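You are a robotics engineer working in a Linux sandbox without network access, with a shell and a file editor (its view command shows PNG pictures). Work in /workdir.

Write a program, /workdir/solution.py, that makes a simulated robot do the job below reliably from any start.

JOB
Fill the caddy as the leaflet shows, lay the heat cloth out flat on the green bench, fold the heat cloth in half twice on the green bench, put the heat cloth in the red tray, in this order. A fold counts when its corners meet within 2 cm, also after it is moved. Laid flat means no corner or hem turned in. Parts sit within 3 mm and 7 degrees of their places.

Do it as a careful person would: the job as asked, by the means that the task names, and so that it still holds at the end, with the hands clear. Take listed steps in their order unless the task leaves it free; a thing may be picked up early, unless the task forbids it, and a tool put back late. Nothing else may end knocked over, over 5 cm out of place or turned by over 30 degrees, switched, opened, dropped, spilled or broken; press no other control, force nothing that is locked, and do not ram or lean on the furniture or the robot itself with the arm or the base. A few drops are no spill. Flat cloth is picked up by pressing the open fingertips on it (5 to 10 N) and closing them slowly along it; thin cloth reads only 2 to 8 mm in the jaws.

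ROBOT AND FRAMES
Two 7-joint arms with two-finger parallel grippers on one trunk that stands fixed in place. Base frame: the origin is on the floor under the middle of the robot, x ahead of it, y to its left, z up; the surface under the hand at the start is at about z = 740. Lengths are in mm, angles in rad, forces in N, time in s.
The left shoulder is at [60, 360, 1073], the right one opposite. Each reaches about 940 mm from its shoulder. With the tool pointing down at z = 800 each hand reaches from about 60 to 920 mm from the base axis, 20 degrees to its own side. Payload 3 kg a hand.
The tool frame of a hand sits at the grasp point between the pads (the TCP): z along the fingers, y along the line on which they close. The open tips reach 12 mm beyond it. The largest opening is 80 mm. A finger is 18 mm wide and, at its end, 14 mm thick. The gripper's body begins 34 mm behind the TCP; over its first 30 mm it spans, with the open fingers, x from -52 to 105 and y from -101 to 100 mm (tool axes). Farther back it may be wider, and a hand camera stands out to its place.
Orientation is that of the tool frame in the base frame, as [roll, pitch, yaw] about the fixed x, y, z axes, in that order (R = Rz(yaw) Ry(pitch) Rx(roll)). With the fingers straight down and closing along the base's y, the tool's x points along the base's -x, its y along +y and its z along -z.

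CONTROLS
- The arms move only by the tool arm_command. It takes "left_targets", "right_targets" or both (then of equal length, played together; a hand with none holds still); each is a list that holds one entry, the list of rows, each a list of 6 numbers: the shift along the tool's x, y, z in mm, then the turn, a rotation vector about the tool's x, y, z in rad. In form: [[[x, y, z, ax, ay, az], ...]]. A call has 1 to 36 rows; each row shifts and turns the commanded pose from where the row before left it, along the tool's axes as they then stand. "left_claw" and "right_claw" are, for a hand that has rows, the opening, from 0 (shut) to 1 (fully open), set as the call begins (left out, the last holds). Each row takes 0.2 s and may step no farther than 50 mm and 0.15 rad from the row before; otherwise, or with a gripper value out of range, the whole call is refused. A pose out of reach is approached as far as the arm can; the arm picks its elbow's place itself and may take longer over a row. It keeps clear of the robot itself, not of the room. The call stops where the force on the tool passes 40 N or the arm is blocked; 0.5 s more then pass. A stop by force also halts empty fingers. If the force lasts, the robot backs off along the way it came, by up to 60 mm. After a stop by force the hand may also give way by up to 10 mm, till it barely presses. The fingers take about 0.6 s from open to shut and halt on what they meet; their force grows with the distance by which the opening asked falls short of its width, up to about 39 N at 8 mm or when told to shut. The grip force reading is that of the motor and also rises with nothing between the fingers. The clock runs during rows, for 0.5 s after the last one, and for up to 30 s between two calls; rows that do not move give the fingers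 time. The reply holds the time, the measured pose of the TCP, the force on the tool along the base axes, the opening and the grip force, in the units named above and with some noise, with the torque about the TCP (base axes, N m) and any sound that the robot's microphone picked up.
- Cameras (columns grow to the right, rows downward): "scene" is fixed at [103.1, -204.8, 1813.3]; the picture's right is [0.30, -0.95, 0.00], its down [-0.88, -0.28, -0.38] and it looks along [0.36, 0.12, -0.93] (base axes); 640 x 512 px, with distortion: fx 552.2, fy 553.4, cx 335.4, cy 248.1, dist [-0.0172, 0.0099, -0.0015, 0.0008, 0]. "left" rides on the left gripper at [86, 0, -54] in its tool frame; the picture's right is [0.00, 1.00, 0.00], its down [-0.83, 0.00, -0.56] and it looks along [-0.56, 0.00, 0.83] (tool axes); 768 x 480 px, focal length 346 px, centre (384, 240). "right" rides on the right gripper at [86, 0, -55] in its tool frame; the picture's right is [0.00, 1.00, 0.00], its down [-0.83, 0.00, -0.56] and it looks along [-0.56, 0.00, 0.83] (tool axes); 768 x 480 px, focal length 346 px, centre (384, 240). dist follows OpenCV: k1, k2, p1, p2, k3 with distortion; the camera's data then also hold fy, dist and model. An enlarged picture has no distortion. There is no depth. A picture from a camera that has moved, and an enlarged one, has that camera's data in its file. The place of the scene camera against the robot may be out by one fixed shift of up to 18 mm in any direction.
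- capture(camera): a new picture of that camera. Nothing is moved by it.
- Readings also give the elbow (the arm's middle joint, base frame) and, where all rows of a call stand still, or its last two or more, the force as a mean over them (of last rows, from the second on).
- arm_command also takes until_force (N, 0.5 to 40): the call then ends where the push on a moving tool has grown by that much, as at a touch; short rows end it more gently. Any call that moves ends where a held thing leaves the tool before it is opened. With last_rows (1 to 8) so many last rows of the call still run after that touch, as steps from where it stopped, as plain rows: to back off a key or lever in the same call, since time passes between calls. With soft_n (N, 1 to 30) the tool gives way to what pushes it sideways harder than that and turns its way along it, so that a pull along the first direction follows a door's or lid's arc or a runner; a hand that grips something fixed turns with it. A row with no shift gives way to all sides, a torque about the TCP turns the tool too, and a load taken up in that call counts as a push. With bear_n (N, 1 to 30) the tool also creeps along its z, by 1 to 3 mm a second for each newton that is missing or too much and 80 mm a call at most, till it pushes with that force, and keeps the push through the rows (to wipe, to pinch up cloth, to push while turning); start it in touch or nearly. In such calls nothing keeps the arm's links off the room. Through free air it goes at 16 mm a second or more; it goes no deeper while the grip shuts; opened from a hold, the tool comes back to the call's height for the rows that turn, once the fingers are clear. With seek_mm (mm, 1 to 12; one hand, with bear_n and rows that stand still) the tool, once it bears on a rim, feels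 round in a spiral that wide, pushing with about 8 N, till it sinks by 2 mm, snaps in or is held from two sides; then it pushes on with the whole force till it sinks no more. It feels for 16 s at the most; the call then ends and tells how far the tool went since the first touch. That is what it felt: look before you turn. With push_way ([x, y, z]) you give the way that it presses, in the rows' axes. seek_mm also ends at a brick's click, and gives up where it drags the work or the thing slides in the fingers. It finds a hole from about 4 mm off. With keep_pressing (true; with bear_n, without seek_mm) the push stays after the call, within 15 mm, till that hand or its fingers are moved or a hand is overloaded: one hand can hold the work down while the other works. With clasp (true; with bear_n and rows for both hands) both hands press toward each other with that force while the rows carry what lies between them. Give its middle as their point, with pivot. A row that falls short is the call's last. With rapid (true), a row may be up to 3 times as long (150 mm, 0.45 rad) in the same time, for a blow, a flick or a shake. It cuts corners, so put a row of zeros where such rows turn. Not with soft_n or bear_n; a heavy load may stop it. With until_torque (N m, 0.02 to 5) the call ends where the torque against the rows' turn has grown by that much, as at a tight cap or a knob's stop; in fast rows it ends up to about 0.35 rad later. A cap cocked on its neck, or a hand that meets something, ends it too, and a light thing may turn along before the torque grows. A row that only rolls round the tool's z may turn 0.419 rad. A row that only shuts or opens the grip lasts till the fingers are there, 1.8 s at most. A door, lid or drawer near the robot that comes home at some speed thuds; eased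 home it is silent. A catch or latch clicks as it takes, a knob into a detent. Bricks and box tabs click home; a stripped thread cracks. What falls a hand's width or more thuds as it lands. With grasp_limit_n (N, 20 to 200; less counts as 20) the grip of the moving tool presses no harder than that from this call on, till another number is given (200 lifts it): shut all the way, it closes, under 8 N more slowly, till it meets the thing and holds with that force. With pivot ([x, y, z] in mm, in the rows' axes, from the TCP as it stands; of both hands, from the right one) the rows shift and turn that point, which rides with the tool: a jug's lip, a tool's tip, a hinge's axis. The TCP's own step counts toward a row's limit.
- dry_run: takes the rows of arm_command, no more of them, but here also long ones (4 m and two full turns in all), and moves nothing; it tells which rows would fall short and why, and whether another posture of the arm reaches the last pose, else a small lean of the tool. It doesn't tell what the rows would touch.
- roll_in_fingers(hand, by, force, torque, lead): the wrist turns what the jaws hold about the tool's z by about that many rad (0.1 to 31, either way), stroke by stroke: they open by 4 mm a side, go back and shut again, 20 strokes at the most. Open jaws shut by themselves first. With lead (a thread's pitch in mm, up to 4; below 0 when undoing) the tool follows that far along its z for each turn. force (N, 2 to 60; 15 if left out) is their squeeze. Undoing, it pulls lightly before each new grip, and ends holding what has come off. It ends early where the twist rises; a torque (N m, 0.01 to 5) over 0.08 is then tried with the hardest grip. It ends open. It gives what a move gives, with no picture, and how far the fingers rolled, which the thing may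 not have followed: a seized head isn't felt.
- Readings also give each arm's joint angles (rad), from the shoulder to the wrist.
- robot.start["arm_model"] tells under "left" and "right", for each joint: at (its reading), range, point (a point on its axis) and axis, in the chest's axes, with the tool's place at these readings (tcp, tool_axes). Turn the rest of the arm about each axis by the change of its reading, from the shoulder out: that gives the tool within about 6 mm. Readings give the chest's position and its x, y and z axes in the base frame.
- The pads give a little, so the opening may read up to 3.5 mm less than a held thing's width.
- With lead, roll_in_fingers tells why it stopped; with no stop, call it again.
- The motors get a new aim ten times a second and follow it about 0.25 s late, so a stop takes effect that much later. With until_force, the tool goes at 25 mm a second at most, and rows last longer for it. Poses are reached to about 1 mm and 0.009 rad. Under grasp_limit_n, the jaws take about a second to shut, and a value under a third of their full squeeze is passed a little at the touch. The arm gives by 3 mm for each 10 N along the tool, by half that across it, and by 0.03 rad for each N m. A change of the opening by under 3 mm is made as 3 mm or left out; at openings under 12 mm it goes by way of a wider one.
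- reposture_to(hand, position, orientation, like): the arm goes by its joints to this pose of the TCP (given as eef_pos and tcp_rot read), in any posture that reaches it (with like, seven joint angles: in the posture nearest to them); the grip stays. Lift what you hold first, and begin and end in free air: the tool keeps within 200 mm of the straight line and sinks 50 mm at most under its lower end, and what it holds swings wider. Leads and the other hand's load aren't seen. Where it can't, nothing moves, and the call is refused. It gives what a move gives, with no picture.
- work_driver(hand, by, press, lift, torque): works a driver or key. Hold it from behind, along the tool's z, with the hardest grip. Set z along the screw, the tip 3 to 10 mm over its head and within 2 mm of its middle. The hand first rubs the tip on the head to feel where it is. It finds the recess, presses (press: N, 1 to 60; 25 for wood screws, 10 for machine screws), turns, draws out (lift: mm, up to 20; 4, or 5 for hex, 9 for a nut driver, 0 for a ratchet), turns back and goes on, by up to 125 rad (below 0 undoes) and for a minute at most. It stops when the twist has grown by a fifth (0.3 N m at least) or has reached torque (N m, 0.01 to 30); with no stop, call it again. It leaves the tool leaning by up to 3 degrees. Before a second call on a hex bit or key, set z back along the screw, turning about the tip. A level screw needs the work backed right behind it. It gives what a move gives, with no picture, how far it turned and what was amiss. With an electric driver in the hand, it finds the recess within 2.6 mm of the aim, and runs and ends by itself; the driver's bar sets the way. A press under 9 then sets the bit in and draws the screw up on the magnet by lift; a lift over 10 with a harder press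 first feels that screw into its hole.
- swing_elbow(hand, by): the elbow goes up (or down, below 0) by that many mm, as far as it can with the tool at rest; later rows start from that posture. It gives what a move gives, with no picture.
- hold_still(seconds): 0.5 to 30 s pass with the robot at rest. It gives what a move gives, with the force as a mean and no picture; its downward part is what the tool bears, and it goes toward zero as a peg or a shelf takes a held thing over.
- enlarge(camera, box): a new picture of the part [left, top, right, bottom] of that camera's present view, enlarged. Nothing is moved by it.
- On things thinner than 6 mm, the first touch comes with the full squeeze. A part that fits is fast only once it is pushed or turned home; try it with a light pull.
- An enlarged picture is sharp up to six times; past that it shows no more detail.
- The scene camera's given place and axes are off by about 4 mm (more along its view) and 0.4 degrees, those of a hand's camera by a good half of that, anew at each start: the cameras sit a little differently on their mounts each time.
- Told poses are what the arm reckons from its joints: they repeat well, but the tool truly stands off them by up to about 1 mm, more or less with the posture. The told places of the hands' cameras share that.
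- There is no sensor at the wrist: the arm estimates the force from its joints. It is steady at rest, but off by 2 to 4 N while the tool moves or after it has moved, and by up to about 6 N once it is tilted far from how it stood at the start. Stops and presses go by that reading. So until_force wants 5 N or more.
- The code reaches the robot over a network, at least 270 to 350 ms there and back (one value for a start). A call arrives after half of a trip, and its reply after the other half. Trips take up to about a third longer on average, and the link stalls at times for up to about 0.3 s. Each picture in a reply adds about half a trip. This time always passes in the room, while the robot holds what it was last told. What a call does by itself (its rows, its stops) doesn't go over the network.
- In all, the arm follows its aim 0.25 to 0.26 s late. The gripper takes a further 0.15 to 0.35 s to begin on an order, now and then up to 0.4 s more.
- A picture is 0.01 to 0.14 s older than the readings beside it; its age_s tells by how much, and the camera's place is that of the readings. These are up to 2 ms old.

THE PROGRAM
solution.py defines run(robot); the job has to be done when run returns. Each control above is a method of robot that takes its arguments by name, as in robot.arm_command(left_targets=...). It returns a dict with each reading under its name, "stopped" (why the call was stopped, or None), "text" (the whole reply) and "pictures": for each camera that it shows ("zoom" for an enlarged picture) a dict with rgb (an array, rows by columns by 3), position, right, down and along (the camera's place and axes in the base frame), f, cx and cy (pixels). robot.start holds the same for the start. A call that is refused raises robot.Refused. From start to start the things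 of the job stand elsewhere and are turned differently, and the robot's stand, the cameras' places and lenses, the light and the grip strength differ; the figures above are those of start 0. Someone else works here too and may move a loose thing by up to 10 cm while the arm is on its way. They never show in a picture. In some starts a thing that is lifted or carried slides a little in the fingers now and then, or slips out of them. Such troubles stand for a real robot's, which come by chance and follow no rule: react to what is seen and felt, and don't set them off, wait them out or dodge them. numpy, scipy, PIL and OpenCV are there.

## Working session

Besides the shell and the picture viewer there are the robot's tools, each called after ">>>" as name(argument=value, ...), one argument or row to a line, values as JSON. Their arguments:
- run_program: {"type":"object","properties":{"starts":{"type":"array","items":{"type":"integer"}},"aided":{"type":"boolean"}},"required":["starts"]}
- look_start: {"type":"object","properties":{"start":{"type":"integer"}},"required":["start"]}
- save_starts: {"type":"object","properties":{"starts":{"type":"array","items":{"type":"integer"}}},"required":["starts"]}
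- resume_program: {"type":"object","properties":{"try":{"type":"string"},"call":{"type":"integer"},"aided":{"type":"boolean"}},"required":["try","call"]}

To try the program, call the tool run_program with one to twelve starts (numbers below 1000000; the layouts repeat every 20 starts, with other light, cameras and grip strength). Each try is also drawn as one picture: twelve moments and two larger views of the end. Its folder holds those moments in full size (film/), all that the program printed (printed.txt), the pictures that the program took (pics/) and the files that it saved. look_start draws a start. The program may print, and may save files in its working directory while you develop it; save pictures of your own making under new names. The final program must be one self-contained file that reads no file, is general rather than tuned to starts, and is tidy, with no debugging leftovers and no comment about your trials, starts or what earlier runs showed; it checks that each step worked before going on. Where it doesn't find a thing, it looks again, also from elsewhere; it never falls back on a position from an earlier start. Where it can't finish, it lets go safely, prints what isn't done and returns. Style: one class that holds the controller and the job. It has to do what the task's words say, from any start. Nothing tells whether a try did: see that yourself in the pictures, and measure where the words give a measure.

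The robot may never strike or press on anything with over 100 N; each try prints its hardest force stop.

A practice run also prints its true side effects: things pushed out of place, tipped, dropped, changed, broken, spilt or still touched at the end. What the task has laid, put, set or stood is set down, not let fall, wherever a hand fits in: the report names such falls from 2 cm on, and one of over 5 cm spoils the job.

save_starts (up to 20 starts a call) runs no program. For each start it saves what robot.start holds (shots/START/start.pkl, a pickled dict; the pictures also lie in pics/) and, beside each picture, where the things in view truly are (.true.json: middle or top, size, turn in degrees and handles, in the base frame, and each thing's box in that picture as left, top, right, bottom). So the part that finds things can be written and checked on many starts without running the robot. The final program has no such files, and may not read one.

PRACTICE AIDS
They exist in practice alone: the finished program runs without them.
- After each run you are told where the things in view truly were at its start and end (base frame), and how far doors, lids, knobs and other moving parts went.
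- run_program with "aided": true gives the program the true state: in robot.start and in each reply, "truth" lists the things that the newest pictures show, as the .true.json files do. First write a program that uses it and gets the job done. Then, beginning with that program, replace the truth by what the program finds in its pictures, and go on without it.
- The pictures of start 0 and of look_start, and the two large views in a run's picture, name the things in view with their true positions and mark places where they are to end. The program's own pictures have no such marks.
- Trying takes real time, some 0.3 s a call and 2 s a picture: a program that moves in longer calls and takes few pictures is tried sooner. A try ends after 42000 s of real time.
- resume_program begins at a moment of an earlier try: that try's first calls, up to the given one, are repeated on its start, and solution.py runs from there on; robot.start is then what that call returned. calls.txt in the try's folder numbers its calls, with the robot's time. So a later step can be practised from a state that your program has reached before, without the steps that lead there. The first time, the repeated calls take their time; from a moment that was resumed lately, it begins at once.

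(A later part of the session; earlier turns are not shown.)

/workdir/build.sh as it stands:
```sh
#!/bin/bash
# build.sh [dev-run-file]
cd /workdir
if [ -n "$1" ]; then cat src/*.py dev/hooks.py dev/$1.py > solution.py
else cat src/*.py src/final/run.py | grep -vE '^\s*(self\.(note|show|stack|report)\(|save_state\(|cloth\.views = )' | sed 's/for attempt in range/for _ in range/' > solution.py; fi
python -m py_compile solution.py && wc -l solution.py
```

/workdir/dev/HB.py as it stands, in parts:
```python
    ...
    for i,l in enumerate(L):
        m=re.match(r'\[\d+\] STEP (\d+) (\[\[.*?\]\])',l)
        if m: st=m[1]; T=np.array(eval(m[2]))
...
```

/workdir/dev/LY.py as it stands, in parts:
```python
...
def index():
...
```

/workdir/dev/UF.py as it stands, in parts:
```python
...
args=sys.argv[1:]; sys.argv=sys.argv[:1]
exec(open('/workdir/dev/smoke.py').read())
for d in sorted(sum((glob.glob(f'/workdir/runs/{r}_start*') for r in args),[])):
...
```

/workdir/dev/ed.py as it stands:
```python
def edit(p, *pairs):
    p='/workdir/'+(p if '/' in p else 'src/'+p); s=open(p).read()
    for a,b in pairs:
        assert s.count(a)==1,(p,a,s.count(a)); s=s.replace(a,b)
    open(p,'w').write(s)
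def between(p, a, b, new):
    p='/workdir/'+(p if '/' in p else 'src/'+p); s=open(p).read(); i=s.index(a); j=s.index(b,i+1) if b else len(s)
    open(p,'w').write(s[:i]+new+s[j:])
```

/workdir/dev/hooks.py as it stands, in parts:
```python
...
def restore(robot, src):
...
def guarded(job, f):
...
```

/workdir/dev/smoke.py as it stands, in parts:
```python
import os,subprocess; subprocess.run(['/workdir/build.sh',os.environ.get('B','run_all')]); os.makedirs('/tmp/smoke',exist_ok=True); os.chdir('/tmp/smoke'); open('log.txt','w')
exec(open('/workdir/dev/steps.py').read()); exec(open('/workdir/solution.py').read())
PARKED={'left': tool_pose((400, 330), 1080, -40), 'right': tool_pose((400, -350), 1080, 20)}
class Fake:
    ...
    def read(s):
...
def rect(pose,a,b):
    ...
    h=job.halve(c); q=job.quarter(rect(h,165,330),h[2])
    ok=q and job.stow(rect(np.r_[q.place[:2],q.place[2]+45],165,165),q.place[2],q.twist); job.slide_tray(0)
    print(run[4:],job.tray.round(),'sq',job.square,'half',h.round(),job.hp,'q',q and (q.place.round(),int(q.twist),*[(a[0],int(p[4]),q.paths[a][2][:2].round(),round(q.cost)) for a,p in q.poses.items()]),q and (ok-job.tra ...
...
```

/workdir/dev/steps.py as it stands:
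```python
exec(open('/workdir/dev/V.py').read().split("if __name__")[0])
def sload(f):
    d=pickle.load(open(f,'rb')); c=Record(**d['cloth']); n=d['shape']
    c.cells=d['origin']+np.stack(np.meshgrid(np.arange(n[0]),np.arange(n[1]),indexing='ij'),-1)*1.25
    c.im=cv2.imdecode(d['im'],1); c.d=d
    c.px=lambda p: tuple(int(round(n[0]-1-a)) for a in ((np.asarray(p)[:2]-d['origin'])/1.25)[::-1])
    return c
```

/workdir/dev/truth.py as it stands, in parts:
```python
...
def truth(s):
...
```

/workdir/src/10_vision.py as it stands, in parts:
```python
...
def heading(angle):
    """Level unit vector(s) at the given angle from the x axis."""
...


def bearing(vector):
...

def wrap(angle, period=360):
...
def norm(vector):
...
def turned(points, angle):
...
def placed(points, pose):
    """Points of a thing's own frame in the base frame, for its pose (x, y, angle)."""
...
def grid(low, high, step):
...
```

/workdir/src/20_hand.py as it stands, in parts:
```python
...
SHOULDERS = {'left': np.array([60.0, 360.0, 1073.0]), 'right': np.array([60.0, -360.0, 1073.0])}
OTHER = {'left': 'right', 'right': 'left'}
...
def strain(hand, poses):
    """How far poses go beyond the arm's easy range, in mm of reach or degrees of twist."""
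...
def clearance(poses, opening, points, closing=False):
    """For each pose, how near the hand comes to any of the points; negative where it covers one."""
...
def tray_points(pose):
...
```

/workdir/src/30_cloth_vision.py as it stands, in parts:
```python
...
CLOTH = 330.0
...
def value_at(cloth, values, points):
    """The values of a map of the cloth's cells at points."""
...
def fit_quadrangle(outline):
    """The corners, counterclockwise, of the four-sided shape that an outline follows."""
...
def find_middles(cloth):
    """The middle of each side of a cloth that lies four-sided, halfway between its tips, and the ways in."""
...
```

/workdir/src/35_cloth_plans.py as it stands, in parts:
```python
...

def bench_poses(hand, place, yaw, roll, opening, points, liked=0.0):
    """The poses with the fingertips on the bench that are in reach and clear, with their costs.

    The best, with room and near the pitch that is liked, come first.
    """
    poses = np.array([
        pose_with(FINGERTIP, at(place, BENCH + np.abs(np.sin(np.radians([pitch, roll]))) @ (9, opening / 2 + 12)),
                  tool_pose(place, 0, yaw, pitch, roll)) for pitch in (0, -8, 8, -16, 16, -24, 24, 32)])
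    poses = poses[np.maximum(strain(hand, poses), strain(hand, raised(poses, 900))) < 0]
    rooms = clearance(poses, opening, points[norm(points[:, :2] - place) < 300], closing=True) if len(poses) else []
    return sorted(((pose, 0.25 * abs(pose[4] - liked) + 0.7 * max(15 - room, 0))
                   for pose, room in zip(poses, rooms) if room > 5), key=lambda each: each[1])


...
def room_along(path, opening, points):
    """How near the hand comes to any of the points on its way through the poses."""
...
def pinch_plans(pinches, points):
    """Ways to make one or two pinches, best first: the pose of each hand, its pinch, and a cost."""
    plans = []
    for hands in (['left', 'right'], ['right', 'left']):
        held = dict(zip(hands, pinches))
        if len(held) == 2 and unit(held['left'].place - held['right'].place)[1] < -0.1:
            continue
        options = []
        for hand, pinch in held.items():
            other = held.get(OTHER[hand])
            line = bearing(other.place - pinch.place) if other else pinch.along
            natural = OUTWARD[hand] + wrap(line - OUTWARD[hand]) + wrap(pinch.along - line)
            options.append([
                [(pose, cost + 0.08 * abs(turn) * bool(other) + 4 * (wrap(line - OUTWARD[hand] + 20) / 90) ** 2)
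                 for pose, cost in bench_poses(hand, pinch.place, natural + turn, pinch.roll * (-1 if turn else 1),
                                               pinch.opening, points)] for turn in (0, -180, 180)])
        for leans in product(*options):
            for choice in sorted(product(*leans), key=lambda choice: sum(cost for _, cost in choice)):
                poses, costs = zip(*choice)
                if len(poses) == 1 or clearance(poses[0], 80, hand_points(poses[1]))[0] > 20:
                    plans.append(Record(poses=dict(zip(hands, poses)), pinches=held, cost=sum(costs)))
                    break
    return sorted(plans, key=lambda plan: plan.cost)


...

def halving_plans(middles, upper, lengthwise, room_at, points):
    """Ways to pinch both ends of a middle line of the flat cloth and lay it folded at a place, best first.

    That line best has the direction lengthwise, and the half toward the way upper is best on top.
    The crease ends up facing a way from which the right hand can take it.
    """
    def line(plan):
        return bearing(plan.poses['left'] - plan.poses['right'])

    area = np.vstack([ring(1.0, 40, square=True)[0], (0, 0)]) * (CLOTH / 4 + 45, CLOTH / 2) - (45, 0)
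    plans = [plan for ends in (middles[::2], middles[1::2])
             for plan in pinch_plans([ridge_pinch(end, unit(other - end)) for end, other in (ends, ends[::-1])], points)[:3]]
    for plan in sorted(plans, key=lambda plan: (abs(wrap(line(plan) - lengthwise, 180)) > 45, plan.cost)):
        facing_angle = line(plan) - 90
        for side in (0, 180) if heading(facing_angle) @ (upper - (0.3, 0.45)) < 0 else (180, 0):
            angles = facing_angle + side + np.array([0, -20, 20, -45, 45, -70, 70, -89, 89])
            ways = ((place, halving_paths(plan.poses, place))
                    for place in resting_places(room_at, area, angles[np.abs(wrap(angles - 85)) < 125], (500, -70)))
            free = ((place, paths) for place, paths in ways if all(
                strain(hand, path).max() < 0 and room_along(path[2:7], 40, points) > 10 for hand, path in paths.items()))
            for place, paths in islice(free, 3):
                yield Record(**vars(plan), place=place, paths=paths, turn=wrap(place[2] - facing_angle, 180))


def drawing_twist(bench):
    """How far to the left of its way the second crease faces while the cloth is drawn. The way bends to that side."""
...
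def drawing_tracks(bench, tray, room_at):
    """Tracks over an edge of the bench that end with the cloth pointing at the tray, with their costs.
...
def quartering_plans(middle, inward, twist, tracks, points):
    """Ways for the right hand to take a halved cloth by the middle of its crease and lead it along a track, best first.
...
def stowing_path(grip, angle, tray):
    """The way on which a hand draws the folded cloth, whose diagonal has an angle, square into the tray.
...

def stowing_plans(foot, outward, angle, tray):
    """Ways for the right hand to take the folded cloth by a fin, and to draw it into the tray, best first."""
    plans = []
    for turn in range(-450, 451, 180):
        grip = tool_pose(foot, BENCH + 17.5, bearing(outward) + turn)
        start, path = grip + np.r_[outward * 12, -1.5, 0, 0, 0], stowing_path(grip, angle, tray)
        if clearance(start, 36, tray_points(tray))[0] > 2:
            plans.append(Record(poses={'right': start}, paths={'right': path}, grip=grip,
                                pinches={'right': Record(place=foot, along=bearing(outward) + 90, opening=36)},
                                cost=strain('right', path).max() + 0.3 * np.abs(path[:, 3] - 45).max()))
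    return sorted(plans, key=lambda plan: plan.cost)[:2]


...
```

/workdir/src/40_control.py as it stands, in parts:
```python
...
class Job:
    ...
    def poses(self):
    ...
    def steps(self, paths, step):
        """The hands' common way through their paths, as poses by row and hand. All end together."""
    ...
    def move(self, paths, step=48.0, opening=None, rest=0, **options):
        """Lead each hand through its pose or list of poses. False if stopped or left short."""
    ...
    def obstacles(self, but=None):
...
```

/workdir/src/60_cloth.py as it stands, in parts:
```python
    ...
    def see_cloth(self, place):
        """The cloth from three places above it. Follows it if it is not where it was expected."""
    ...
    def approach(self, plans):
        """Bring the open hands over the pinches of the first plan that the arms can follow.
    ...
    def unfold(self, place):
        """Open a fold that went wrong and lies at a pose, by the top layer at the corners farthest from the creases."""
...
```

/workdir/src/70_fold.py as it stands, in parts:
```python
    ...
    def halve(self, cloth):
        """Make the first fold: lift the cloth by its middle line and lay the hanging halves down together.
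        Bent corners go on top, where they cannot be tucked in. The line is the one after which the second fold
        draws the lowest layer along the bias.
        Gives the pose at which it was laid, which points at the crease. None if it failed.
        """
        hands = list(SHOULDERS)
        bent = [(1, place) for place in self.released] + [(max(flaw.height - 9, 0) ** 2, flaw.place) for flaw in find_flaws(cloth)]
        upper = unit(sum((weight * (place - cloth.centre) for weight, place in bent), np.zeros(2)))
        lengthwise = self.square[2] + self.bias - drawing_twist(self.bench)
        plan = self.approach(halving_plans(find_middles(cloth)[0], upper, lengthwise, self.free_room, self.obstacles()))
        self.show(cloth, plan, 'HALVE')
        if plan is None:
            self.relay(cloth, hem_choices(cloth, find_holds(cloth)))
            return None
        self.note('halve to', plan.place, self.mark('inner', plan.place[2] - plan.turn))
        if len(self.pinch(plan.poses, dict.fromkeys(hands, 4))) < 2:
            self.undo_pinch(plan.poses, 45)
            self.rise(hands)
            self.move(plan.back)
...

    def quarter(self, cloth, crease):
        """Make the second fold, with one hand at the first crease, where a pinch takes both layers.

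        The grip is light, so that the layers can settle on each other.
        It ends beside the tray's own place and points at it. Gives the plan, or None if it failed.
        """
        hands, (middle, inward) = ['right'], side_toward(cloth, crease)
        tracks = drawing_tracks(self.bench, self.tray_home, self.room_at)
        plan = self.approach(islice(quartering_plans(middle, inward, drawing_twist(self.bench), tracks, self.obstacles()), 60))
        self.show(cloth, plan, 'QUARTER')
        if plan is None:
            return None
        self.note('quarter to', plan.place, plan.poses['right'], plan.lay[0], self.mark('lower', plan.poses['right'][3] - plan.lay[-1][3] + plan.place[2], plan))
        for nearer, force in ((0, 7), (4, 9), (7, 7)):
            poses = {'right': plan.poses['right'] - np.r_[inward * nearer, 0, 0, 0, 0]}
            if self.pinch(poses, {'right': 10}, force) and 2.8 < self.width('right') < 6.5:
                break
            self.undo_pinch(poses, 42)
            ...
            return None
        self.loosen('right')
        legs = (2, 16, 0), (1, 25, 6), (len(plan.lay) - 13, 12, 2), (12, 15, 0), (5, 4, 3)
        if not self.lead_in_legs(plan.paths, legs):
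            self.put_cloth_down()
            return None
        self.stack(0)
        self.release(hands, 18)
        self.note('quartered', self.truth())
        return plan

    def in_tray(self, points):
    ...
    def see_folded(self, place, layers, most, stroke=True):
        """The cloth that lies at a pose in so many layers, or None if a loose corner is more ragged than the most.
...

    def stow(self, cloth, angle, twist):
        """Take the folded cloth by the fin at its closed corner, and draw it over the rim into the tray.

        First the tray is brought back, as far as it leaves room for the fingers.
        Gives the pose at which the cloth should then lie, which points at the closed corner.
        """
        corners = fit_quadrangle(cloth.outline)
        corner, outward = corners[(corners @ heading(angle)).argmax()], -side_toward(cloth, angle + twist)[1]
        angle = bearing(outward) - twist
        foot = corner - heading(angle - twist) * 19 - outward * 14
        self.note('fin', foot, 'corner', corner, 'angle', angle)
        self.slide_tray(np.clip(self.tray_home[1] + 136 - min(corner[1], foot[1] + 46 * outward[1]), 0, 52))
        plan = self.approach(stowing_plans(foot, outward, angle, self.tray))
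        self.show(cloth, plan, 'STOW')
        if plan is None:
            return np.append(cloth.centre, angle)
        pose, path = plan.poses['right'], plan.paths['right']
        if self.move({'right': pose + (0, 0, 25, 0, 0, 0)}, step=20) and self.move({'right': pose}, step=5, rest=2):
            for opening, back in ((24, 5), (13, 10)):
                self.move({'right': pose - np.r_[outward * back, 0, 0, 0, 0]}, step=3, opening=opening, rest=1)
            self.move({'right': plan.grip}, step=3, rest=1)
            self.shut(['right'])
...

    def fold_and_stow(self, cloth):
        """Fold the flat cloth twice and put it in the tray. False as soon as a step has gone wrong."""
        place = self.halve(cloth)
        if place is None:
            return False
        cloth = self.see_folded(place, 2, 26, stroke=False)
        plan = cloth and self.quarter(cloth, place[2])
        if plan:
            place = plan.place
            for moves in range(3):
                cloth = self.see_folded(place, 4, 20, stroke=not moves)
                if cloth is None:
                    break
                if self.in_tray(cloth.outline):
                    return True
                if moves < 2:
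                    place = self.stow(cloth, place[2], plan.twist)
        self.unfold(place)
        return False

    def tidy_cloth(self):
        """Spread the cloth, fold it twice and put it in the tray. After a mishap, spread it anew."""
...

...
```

View /workdir/v/m.png

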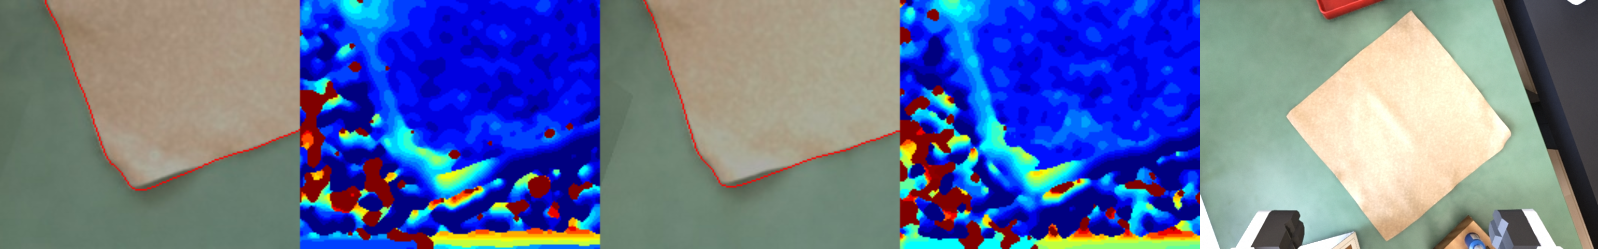

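```bash
cd /workdir && python - <<'E'
exec(open('dev/ed.py').read())
edit('35_cloth_plans.py',
('''def stowing_plans(foot, outward, angle, tray):
    """Ways for the right hand to take the folded cloth by a fin, and to draw it into the tray, best first."""
''','''def stowing_plans(foot, outward, angle, tray, sunk):
    """Ways for the right hand to take the folded cloth by a fin, and to draw it into the tray, best first.

    To sweep up a fin that has sunk, the outer finger goes down to the bench.
    """
'''),
('''        start, path = grip + np.r_[outward * 12, -1.5, 0, 0, 0], stowing_path(grip, angle, tray)
''','''        start = grip + np.r_[outward * 12, -1.5 - 1.5 * sunk, 0, 0, 6 * sunk * np.sign(wrap(turn))]
        path = stowing_path(grip, angle, tray)
'''),
('def halving_plans(middles, upper, lengthwise, room_at, points):','def halving_plans(middles, upper, lengthwise, room_at, points, quarterings):'),
('''    The crease ends up facing a way from which the right hand can take it.
''','''    The crease ends up where there are quarterings for it.
'''),
('''                strain(hand, path).max() < 0 and room_along(path[2:7], 40, points) > 10 for hand, path in paths.items()))
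''','''                strain(hand, path).max() < 0 and room_along(path[2:7], 40, points) > 10 for hand, path in paths.items())
                and any(quarterings(placed((CLOTH / 4 + 10, 0), place), -heading(place[2]))))
'''),
('''                    plans.append(Record(poses=dict(zip(hands, poses)), pinches=held, cost=sum(costs)))
''','''                    poses = dict(zip(hands, poses))
                    plans.append(Record(poses=poses, pinches=held, cost=sum(costs) + 0.5 * crowding(poses)))
'''),
('''def bench_poses(hand, place''','''def crowding(poses):
    """By how much a hand lacks room from the other arm."""
    return sum(max(200 - norm(np.linspace(SHOULDERS[hand][:2], pose[:2], 12)[:-2] - poses[OTHER[hand]][:2]).min(), 0)
               for hand, pose in poses.items() if OTHER[hand] in poses)


def bench_poses(hand, place'''))
edit('70_fold.py',
('''        plan = self.approach(halving_plans(find_middles(cloth)[0], upper, lengthwise, self.free_room, self.obstacles()))
''','''        middles = find_middles(cloth)[0]
        plan = self.approach(halving_plans(middles, upper, lengthwise, self.free_room, self.obstacles(), self.quarterings))
'''),
('''    def quarter(self, cloth, crease):''','''    def quarterings(self, middle, inward):
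        """Ways to make the second fold, from the middle of the first crease and the way in from there."""
        tracks = drawing_tracks(self.bench, self.tray_home, self.room_at)
        return islice(quartering_plans(middle, inward, drawing_twist(self.bench), tracks, self.obstacles()), 60)

    def quarter(self, cloth, crease):'''),
('''        tracks = drawing_tracks(self.bench, self.tray_home, self.room_at)
        plan = self.approach(islice(quartering_plans(middle, inward, drawing_twist(self.bench), tracks, self.obstacles()), 60))
''','''        plan = self.approach(self.quarterings(middle, inward))
'''),
('def stow(self, cloth, angle, twist):','def stow(self, cloth, angle, again):'),
('''        corners = fit_quadrangle(cloth.outline)
        corner, outward''','''        corners, twist = fit_quadrangle(cloth.outline), drawing_twist(self.bench)
        corner, outward'''),
('stowing_plans(foot, outward, angle, self.tray))','stowing_plans(foot, outward, angle, self.tray, again))'),
('''        It ends beside the tray's own place and points at it. Gives the plan, or None if it failed.
''','''        Gives the pose at which it ends, beside the tray's own place and pointing at it. None if it failed.
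'''),
('''        self.note('quartered', self.truth())
        return plan
''','''        self.note('quartered', self.truth())
        return plan.place
'''))
between('70_fold.py','    def fold_and_stow','    def tidy_cloth','''    def fold_and_stow(self, cloth):
        """Fold the flat cloth twice and put it in the tray. False as soon as a step has gone wrong."""
        place = self.halve(cloth)
        if place is None:
            return False
        cloth = self.see_folded(place, 2, 26, stroke=False)
        end = cloth and self.quarter(cloth, place[2])
        if end is not None:
            place = end
            for moves in range(4):
                cloth = self.see_folded(place, 4, 24, stroke=not moves)
                if cloth is None:
                    break
                if self.in_tray(cloth.outline):
                    return True
                if moves < 3:
                    place = self.stow(cloth, place[2], moves > 0)
        self.unfold(place)
        return False

''')
edit('dev/smoke.py',("ok=q and job.stow(rect(np.r_[q.place[:2],q.place[2]+45],165,165),q.place[2],q.twist)","q=job.qplan; ok=q and job.stow(rect(np.r_[q.place[:2],q.place[2]+45],165,165),q.place[2],True)"))
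E
grep -h -A2 "fin held 6.7" runs/15*/log.txt | cut -c1-150; Q=1 python dev/smoke.py $(cat dev/layout_runs.txt) 2>&1 | sed 's/q (array.*) \[/[/' | cut -c1-150; awk '$2>694 && $2<709' runs/163_start466/calls.txt; awk '$2>794 && $2<820' runs/163_start463/calls.txt | tr '\n' ';'
cat > dev/run_x.py <<'E'
def body(job):
    job.tray = np.array([491., -399, 0]); job.parking['right'][1] = max(job.tray_home[1] - 60, -480)
    place = np.array([567., -124, -72]); cloth = job.see_cloth(place[:2])
    job.stow(cloth, place[2], True); job.note('stowed', job.truth())
def run(robot): guarded(restore(robot, '163'), body)
E
./build.sh run_x
```

```text
[855] fin held 6.7 ([[0, 0, 4], [7, 2, 0], [7, -1, 2], [6, 1, 3]], [8])
[865] drawn 2.5 ([[0, 0, 9], [-2, -2, 4], [-4, -3, 6], [0, -2, 7]], [6]) [ 466.88 -360.12  763.5    89.81    0.      0.  ]
[886] cloth (([ 535.72, -292.91]), (0.27208161157024796))
2585 solution.py
start240 [ 437. -486.    0.] sq [ 490. -190.   20.] half [510. -90.  -0.] (0, 70) [  -6.  -18. -134.] [90, 14, 0] 3.7
start221 [ 542. -435.    0.] sq [530.  10.   0.] half [570. -70.  -2.] (88, 0) [  -5.   -5. -135.] [90, 0, 0] 3.4
start242 [ 590. -336.    0.] sq [570.   0.   0.] half [610. -70.  -2.] (88, 0) [  -5.   -5. -135.] [90, 0, 0] 3.5
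start243 [ 440. -333.    0.] sq [520. -60.   0.] half [470.  30.  90.] (0, 0) [  -5.  -19. -135.] [90, 14, 0] 3.8
start244 [ 539. -438.    0.] sq [ 540. -190.    5.] half [ 570. -150.    3.] (88, 0) [  -5.   -5. -135.] [90, 0, 0] 3.9
start205 [ 539. -384.    0.] sq [ 530. -130.    5.] half [ 550. -150.    3.] (88, 0) [  -6.  -45. -134.] [90, 42, 0] 4.4
start226 [ 488. -381.    0.] sq [ 530. -130.    5.] half [530. -90.   3.] (88, 0) [  -5.   -5. -135.] [90, 0, 0] 4.0
start247 [ 440. -432.    0.] sq [ 520. -150.   15.] half [ 590. -170.   -5.] (0, 70) [  -5.  -19. -135.] [90, 14, 0] 5.8
start208 [ 539. -282.    0.] sq [550. -20.   0.] half [570. -10.  -2.] (88, 0) [  -6.   -4. -135.] [90, 0, 0] 4.2
start209 [ 587. -336.    0.] sq [570.   0.   0.] half [610. -70.  -2.] (88, 0) [  -4.   -5. -135.] [90, 0, 0] 3.6
start230 [ 437. -384.    0.] sq [ 530. -110.    0.] half [450. -30.  90.] (0, 0) [  -5.  -19. -135.] [90, 14, 0] 3.7
start231 [ 491. -333.    0.] sq [530. -70.   0.] half [510. -70.  -2.] (88, 0) [  -5.   -5. -135.] [90, 0, 0] 4.2
start252 [ 491. -336.    0.] sq [ 460. -110.    0.] half [490. -70.  -2.] (88, 0) [  -5.  -34. -135.] [90, 29, 0] 4.3
start233 [ 440. -435.    0.] sq [ 480. -140.   20.] half [ 530. -190.   -0.] (0, 70) [  -5.  -19. -135.] [90, 14, 0] 4.3
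start234 [ 542. -387.    0.] sq [530. -80.   0.] half [570. -90.  -2.] (88, 0) [  -4.   -5. -135.] [90, 0, 0] 3.6
start235 [ 440. -333.    0.] sq [520. -90.   0.] half [450. -10. 110.] (0, 20) [  -5.  -19. -135.] [90, 14, 0] 4.7
start176 [ 542. -384.    0.] sq [ 530. -100.    0.] half [ 570. -110.   -2.] (88, 0) [  -5.   -4. -135.] [90, 0, 0] 3.5
start257 [ 542. -384.    0.] sq [ 540. -150.    0.] half [ 550. -150.   -2.] (88, 0) [  -5.  -49. -135.] [90, 44, 0] 4.8
start258 [ 491. -336.    0.] sq [ 510. -110.    0.] half [510. -90.  -2.] (88, 0) [  -5.  -34. -135.] [90, 29, 0] 4.2
start259 [ 590. -384.    0.] sq [580.   0.   0.] half [630. -70.  -2.] (88, 0) [  -6.   -4. -134.] [90, 0, 0] 3.5
319 694.3 s capture
320 697.2 s arm_command
321 697.5 s capture
322 701.5 s arm_command
323 701.8 s dry_run
324 707.7 s arm_command
349 795.8 s arm_command;350 796.1 s capture;351 802.2 s arm_command;352 807.7 s arm_command;353 808.0 s enlarge;354 810.8 s arm_command;355 811.1 s enlarge;356 813.5 s arm_command;357 813.8 s enlarge;358 815.4 s capture;359 817.6 s arm_command;360 817.9 s enlarge;2573 solution.py
```

>>> resume_program(
  try="163_start466",
  call=321,
  aided=true,
)

```text
start 466: the program ran to its end; ended at 747 s after 25 calls; force stops 0; side effects: none; picture: runs/164_start466/film.png
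truly, at the start (base frame, mm): wooden caddy middle [446.0, 227.0, 757.0], turned -84.0 degrees; green stringer tube middle [590.0, 392.0, 797.0], turned -123.0 degrees; red stringer tube middle [572.0, 202.0, 797.0], turned -84.0 degrees; blue stringer tube middle [609.0, 295.0, 797.0], turned -84.0 degrees; black stringer tube middle [630.0, 222.0, 797.0], turned -128.0 degrees; short candle middle [399.0, 441.0, 779.0], turned -66.0 degrees; short candle middle [312.0, 361.0, 779.0], turned -79.0 degrees; candle block middle [590.0, 520.0, 765.0], turned -145.0 degrees; glue bottle middle [324.0, 151.0, 784.0], turned 113.0 degrees; heat cloth middle [581.0, -35.0, 758.0], its own corners [[565.0, 28.0, 741.0], [535.0, -104.0, 752.0], [598.0, -187.0, 741.0], [690.0, 71.0, 741.0]], 37% lying open; green bench top [620.0, -7.0, 740.0], turned 90.0 degrees; kit tray top [490.0, -385.0, 744.0], turned -90.0 degrees; red tray middle [490.0, -385.0, 755.0], turned -90.0 degrees; leaflet middle [806.0, 271.0, 873.0], turned -97.0 degrees
truly, at the end (base frame, mm): wooden caddy middle [445.0, 228.0, 757.0], turned -84.0 degrees; green stringer tube middle [480.0, 168.0, 805.0], turned -122.0 degrees; red stringer tube middle [467.0, 293.0, 805.0], turned -82.0 degrees; blue stringer tube middle [475.0, 209.0, 805.0], turned -84.0 degrees; black stringer tube middle [470.0, 251.0, 805.0], turned -129.0 degrees; short candle middle [415.0, 243.0, 787.0], turned -122.0 degrees; short candle middle [410.0, 285.0, 787.0], turned 135.0 degrees; candle block middle [420.0, 206.0, 773.0], turned -173.0 degrees; glue bottle middle [423.0, 165.0, 792.0], turned 113.0 degrees; heat cloth middle [568.0, -119.0, 743.0], its own corners [[539.0, -8.0, 742.0], [537.0, -12.0,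 744.0], [530.0, -17.0, 750.0], [536.0, -10.0, 741.0]], 26% lying open; green bench top [620.0, -7.0, 740.0], turned 90.0 degrees; kit tray top [491.0, -398.0, 744.0], turned -90.0 degrees; red tray middle [491.0, -398.0, 755.0], turned -90.0 degrees
```

```bash
cd /workdir; cut -c1-200 runs/164_start466/log.txt; tail -n 14 runs/164_start466/trace.txt | sed 's/\[[^|]*| //' | cut -c1-130
```

```text
[715] cloth (([ 567.31, -121.13]), (0.26464933425160697))
[715] fin [ 592.03 -218.31] corner [ 602.51 -239.46] angle -72.24
[728] STEP 1 [[537.0, -6.0, 742.0], [535.0, -10.0, 744.0], [529.0, -15.0, 750.0], [534.0, -8.0, 741.0]] {'right': (([ 587., -229.,  754.,  153.,    0.,   -6.]), 36)}
[739] pinch [('right', (757.0), 0.0, 28.3)]
[739] fin held 0.0 ([[0, 0, 1], [-2, -4, 3], [-9, -9, 9], [-3, -2, 0]], [15])
[739] drawn 0.0 ([[0, 0, 1], [-2, -4, 3], [-9, -9, 9], [-3, -2, 0]], [15]) [ 418.88 -471.12  763.5    90.68    0.      0.  ]
[746] stowed ([[0, 0, 1], [-2, -4, 3], [-9, -9, 9], [-3, -2, 0]], [15])
[746] end
708.7 arm_c {'left_targets': 24, 'left_claw': 80.0} [400.1, -446.8, 1080.3] w79.9 g0.1 F[-1, -2, -1] q[0.2, -0.7, -0.4, 2.6, -0.3,
711.7 arm_c {'left_targets': 8, 'left_claw': 80.0} [400.1, -446.6, 1080.4] w79.9 g0.1 F[-1, -2, -1] q[0.2, -0.7, -0.4, 2.6, -0.3, 
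714.6 arm_c {'left_targets': 7, 'left_claw': 80.0} [400.2, -446.6, 1080.3] w79.9 g0.0 F[-1, -1, 0] q[0.2, -0.7, -0.4, 2.6, -0.3, 1
722.0 arm_c {'left_targets': 22, 'left_claw': 80.0} [400.1, -446.5, 1080.4] w79.9 g0.0 F[-1, 0, 0] q[0.2, -0.7, -0.4, 2.6, -0.3, 1
728.4 arm_c {'right_targets': 23, 'right_claw': 36.0} [586.9, -229.4, 880.4] w35.6 g0.0 F[0, -1, -1] q[0.8, 0.3, -0.5, 2.3, 0.4, 0
730.5 arm_c {'right_targets': 6} [586.1, -228.1, 779.7] w35.6 g0.1 F[-2, 1, -1] q[0.6, 0.6, -0.3, 2.2, 0.7, 0.4, -3.0] e[262, -244
733.0 arm_c {'right_targets': 8} [587.0, -229.4, 755.9] w35.6 g0.1 F[-1, 0, 1] q[0.6, 0.6, -0.3, 2.2, 0.7, 0.4, -3.0] e[276, -240,
734.4 arm_c {'right_targets': 3, 'right_claw': 24.0} [589.4, -225.2, 755.8] w23.8 g0.0 F[-2, -2, 6] q[0.6, 0.6, -0.3, 2.2, 0.7, 0.
735.9 arm_c {'right_targets': 3, 'right_claw': 13.0} [591.1, -220.2, 756.1] w13.0 g0.4 F[-1, -3, 9] q[0.6, 0.6, -0.3, 2.2, 0.7, 0.
737.2 arm_c {'right_targets': 2} [592.0, -217.5, 757.3] w12.6 g0.0 F[0, -2, 6] q[0.7, 0.7, -0.4, 2.1, 0.6, 0.5, -2.8] e[270, -217,
739.0 arm_c {'right_targets': 2, 'right_claw': 0.0} [592.7, -216.1, 757.0] w0.0 g28.3 F[1, 0, 7] q[0.7, 0.7, -0.4, 2.1, 0.6, 0.5, 
742.7 arm_c {'right_targets': 2, 'right_claw': 18.0} [592.7, -215.6, 758.4] w18.0 g0.0 F[0, -2, 0] q[0.7, 0.6, -0.4, 2.1, 0.6, 0.5
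744.2 arm_c {'right_targets': 3} [591.4, -217.7, 768.1] w18.0 g0.1 F[0, -1, 0] q[0.7, 0.6, -0.4, 2.2, 0.6, 0.5, -2.8] e[265, -219,
746.3 arm_c {'right_targets': 6} [590.1, -217.8, 899.7] w18.0 g0.0 F[-1, -1, -1] q[0.9, 0.3, -0.6, 2.2, 0.3, 0.7, -2.6] e[199, -26
```

```bash
cd /workdir && python - <<'E'
exec(open('/workdir/dev/steps.py').read())
import glob,re
rows=[];out=[]
for d in sorted(glob.glob('/workdir/runs/15[58]_start*')+glob.glob('/workdir/runs/16[23]_start*')):
    L=open(d+'/log.txt').read().split('\n')
    for i,l in enumerate(L):
        if '] fin [' in l:
            seg='\n'.join(L[i:i+12]); n=re.search(r'STEP (\d+)',seg); w=re.search(r'fin held (\S+)',seg)
            if not(n and w): continue
            v=[float(x) for x in re.findall(r'-?\d+\.\d*',l)]; c=sload(f'{d}/steps/{int(n[1]):02d}.pkl'); foot,cor,ang=np.array(v[:2]),np.array(v[2:4]),v[4]
            pts=placed(grid((-70,-45),(20,45),0.75).reshape(-1,2),(*cor,ang)).reshape(120,120,2)
            h=value_at(c,c.heights*c.mask,pts); im=cv2.applyColorMap(np.uint8(np.clip(h*10,0,255)),2)
            f=(turned(foot-cor,-ang)+(70,45))/0.75; cv2.circle(im,(int(f[1]),int(f[0])),3,(255,255,255),1)
            cv2.putText(im,f'{d[-3:]} {w[1]}',(2,115),0,0.45,(255,255,255),1); out.append(im)
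while len(out)%10: out.append(0*out[0])
cv2.imwrite('/workdir/v/m.png',np.vstack([np.hstack(out[i:i+10]) for i in range(0,len(out),10)]))
E
```

```text
(no output)
```

View /workdir/v/m.png

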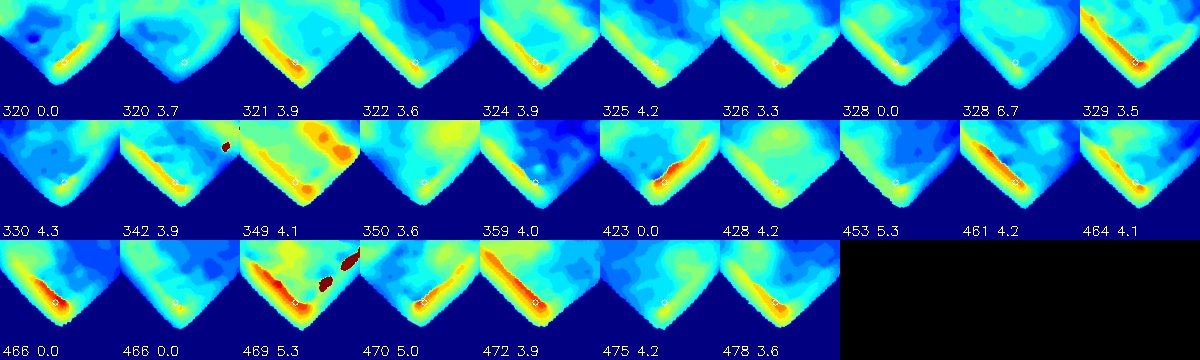

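```bash
cd /workdir && python - <<'E'
exec(open('dev/ed.py').read())
edit('35_cloth_plans.py',
('''        start = grip + np.r_[outward * 12, -1.5''','''        start = grip + np.r_[outward * 7, -1.5'''),
('if clearance(start, 36, tray_points(tray))[0] > 2:','if clearance(start, 46, tray_points(tray))[0] > 2:'),
('along=bearing(outward) + 90, opening=36)','along=bearing(outward) + 90, opening=46)'))
edit('70_fold.py',
('''        if self.move({'right': pose + (0, 0, 25, 0, 0, 0)}, step=20) and self.move({'right': pose}, step=5, rest=2):
            for opening, back in ((24, 5), (13, 10)):
                self.move({'right': pose - np.r_[outward * back, 0, 0, 0, 0]}, step=3, opening=opening, rest=1)
''','''        if all(self.move({'right': pose + (0, 0, rise, 0, 0, 0)}, step=step) for rise, step in ((25, 20), (4, 5))):
            for opening, out, rise in ((36, 5, 4), (36, 5, 0), (24, 0, 0), (13, -5, 0)):
                self.move({'right': pose + np.r_[outward * out, rise, 0, 0, 0]}, step=3, opening=opening, rest=1)
'''))
E
./build.sh run_x
```

```text
2573 solution.py
```

>>> resume_program(
  try="163_start466",
  call=321,
  aided=true,
)

```text
start 466: the program ran to its end; ended at 764 s after 29 calls; force stops 0; side effects: none; picture: runs/165_start466/film.png
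truly, at the start (base frame, mm): wooden caddy middle [446.0, 227.0, 757.0], turned -84.0 degrees; green stringer tube middle [590.0, 392.0, 797.0], turned -123.0 degrees; red stringer tube middle [572.0, 202.0, 797.0], turned -84.0 degrees; blue stringer tube middle [609.0, 295.0, 797.0], turned -84.0 degrees; black stringer tube middle [630.0, 222.0, 797.0], turned -128.0 degrees; short candle middle [399.0, 441.0, 779.0], turned -66.0 degrees; short candle middle [312.0, 361.0, 779.0], turned -79.0 degrees; candle block middle [590.0, 520.0, 765.0], turned -145.0 degrees; glue bottle middle [324.0, 151.0, 784.0], turned 113.0 degrees; heat cloth middle [581.0, -35.0, 758.0], its own corners [[565.0, 28.0, 741.0], [535.0, -104.0, 752.0], [598.0, -187.0, 741.0], [690.0, 71.0, 741.0]], 37% lying open; green bench top [620.0, -7.0, 740.0], turned 90.0 degrees; kit tray top [490.0, -385.0, 744.0], turned -90.0 degrees; red tray middle [490.0, -385.0, 755.0], turned -90.0 degrees; leaflet middle [806.0, 271.0, 873.0], turned -97.0 degrees
truly, at the end (base frame, mm): wooden caddy middle [445.0, 228.0, 757.0], turned -84.0 degrees; green stringer tube middle [480.0, 168.0, 805.0], turned -122.0 degrees; red stringer tube middle [467.0, 293.0, 805.0], turned -82.0 degrees; blue stringer tube middle [475.0, 209.0, 805.0], turned -84.0 degrees; black stringer tube middle [470.0, 251.0, 805.0], turned -129.0 degrees; short candle middle [415.0, 243.0, 787.0], turned -122.0 degrees; short candle middle [410.0, 285.0, 787.0], turned 135.0 degrees; candle block middle [420.0, 206.0, 773.0], turned -173.0 degrees; glue bottle middle [423.0, 165.0, 792.0], turned 113.0 degrees; heat cloth middle [486.0, -400.0, 747.0], its own corners [[565.0, -317.0, 746.0], [562.0, -318.0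, 748.0], [557.0, -316.0, 754.0], [561.0, -316.0, 745.0]], 26% lying open; green bench top [620.0, -7.0, 740.0], turned 90.0 degrees; kit tray top [491.0, -398.0, 744.0], turned -90.0 degrees; red tray middle [491.0, -398.0, 755.0], turned -90.0 degrees
```

```bash
cd /workdir; cut -c1-200 runs/165_start466/log.txt | tail -n 6
```

```text
[729] STEP 1 [[537.0, -6.0, 742.0], [535.0, -10.0, 744.0], [529.0, -15.0, 750.0], [534.0, -8.0, 741.0]] {'right': (([ 589., -225.,  754.,  153.,    0.,   -6.]), 46)}
[746] pinch [('right', (756.0), 5.0, 9.5)]
[746] fin held 5.0 ([[0, 0, 1], [-2, -3, 3], [-9, -8, 9], [-3, -1, 0]], [14])
[757] drawn 4.7 ([[0, 0, 5], [-3, -1, 7], [-7, 1, 13], [-4, 1, 4]], [11]) [ 418.88 -471.12  763.5    90.63    0.      0.  ]
[763] stowed ([[0, 0, 5], [-3, -1, 7], [-8, 1, 13], [-4, 1, 4]], [11])
[763] end
```

```bash
cd /workdir && python - <<'E'
import glob,re,numpy as np
for r in ('152','155','156','158','159','160','162','163'):
  for d in sorted(glob.glob(f'runs/{r}_start*')):
    L=open(d+'/log.txt').read().split('\n'); o=[]; 
    for i,l in enumerate(L):
        if 'halve to' in l and '{' in l:
            I=eval(l[l.index('{'):]); a=float(re.findall(r'-?\d+\.\d*',l)[2])
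            P=[np.array(x.split(','),float) for x in re.findall(r'\(\(\[([^\]]*)\]',L[i-1])]
            line=np.degrees(np.arctan2(*(P[0]-P[1])[1::-1])); turn=(a-line+90+90)%180-90
            T=np.array(eval(re.search(r'\[\[.*?\]\]',L[i-1])[0]))[:,:2]; mids=(T+np.roll(T,-1,0))/2; n=np.array([np.cos(np.radians(line+90)),np.sin(np.radians(line+90))])
            off=[round(float((p[:2]-mids[np.linalg.norm(mids-p[:2],axis=1).argmin()])@n)) for p in P]
        if 'FOLDED 330' in l:
            X=np.array(eval(re.search(r'\[\[.*?\]\]',L[i+1])[0])); u=np.array([np.cos(np.radians(a)),np.sin(np.radians(a))]); v=np.array([-u[1],u[0]]); pr=[]
            for k in sorted(I):
                j=[j for j in ((k+1)%4,(k-1)%4) if j not in I][0]; e=(X[j]-X[k])[:2]; pr.append(f'{e@u:.0f},{e@v:.0f}')
            o.append(f"{''.join(map(str,sorted(I)))} t{turn:.0f} o{off} ({' '.join(pr)})")
    if o and (len(o)>1 or r>='162'): print(d[5:].replace('_start',':'),' | '.join(o))
E
```

```text
152:307 01 t-0 o[-1, -3] (-3,-13 -1,-3) | 23 t0 o[-3, 0] (-5,-3 -9,-3)
155:325 12 t70 o[0, 2] (-5,-1 -5,4) | 03 t70 o[0, 1] (3,3 -15,18)
160:401 01 t0 o[0, 1] (-2,6 -3,-2) | 01 t0 o[2, 0] (1,-4 -21,-27)
160:403 23 t-0 o[1, -1] (-6,0 -7,3) | 12 t0 o[-1, 0] (-28,7 -5,8) | 03 t-0 o[0, 0] (1,1 -11,7)
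160:406 23 t-0 o[3, 1] (-5,3 -4,6) | 01 t0 o[2, 2] (-1,4 -5,2)
160:410 23 t0 o[-1, 1] (-4,4 -3,1) | 03 t-0 o[2, -1] (-4,1 -17,-16)
160:413 01 t-0 o[0, -1] (-3,6 -10,4) | 23 t0 o[-1, -1] (-1,4 -2,5)
162:423 03 t-0 o[0, 0] (2,-8 -0,-2)
162:428 23 t-0 o[2, 1] (-1,1 -41,33)
162:430 23 t-0 o[-2, -2] (-1,0 -6,-5)
162:433 23 t-0 o[-2, -2] (-9,7 -3,8)
162:435 01 t-0 o[2, 0] (-3,8 -4,4)
162:447 23 t-20 o[0, -1] (4,-3 -6,-4)
162:450 23 t0 o[1, 1] (-1,2 -8,-0)
162:453 23 t-0 o[3, 0] (2,5 -2,8)
163:460 03 t0 o[-1, 0] (-1,-1 -6,0) | 01 t-0 o[-2, -1] (-29,15 -4,10) | 23 t-20 o[-1, -1] (-10,15 2,7)
163:461 03 t70 o[1, -1] (-1,-8 -2,1)
163:463 03 t-0 o[0, -1] (2,-9 -2,-3) | 12 t0 o[-2, -1] (-5,8 -6,8)
163:464 23 t-0 o[3, 2] (-5,1 -10,6)
163:466 01 t-0 o[-2, -1] (-4,9 -2,3) | 03 t0 o[-4, -1] (-5,6 -2,1)
163:467 23 t0 o[2, 2] (-4,9 -5,4) | 03 t-0 o[2, -2] (-8,1 -2,-6) | 12 t-0 o[1, 1] (-6,4 -8,7)
163:469 23 t0 o[1, 1] (-2,2 -3,2)
163:470 03 t-0 o[1, 0] (2,-6 -4,-1)
163:472 01 t89 o[2, -2] (-1,-5 -9,-8)
163:473 03 t70 o[-2, -1] (-2,-9 -5,-6)
163:475 03 t0 o[-1, -1] (2,-8 0,-1)
163:478 23 t0 o[1, 2] (-7,4 -7,4)
```

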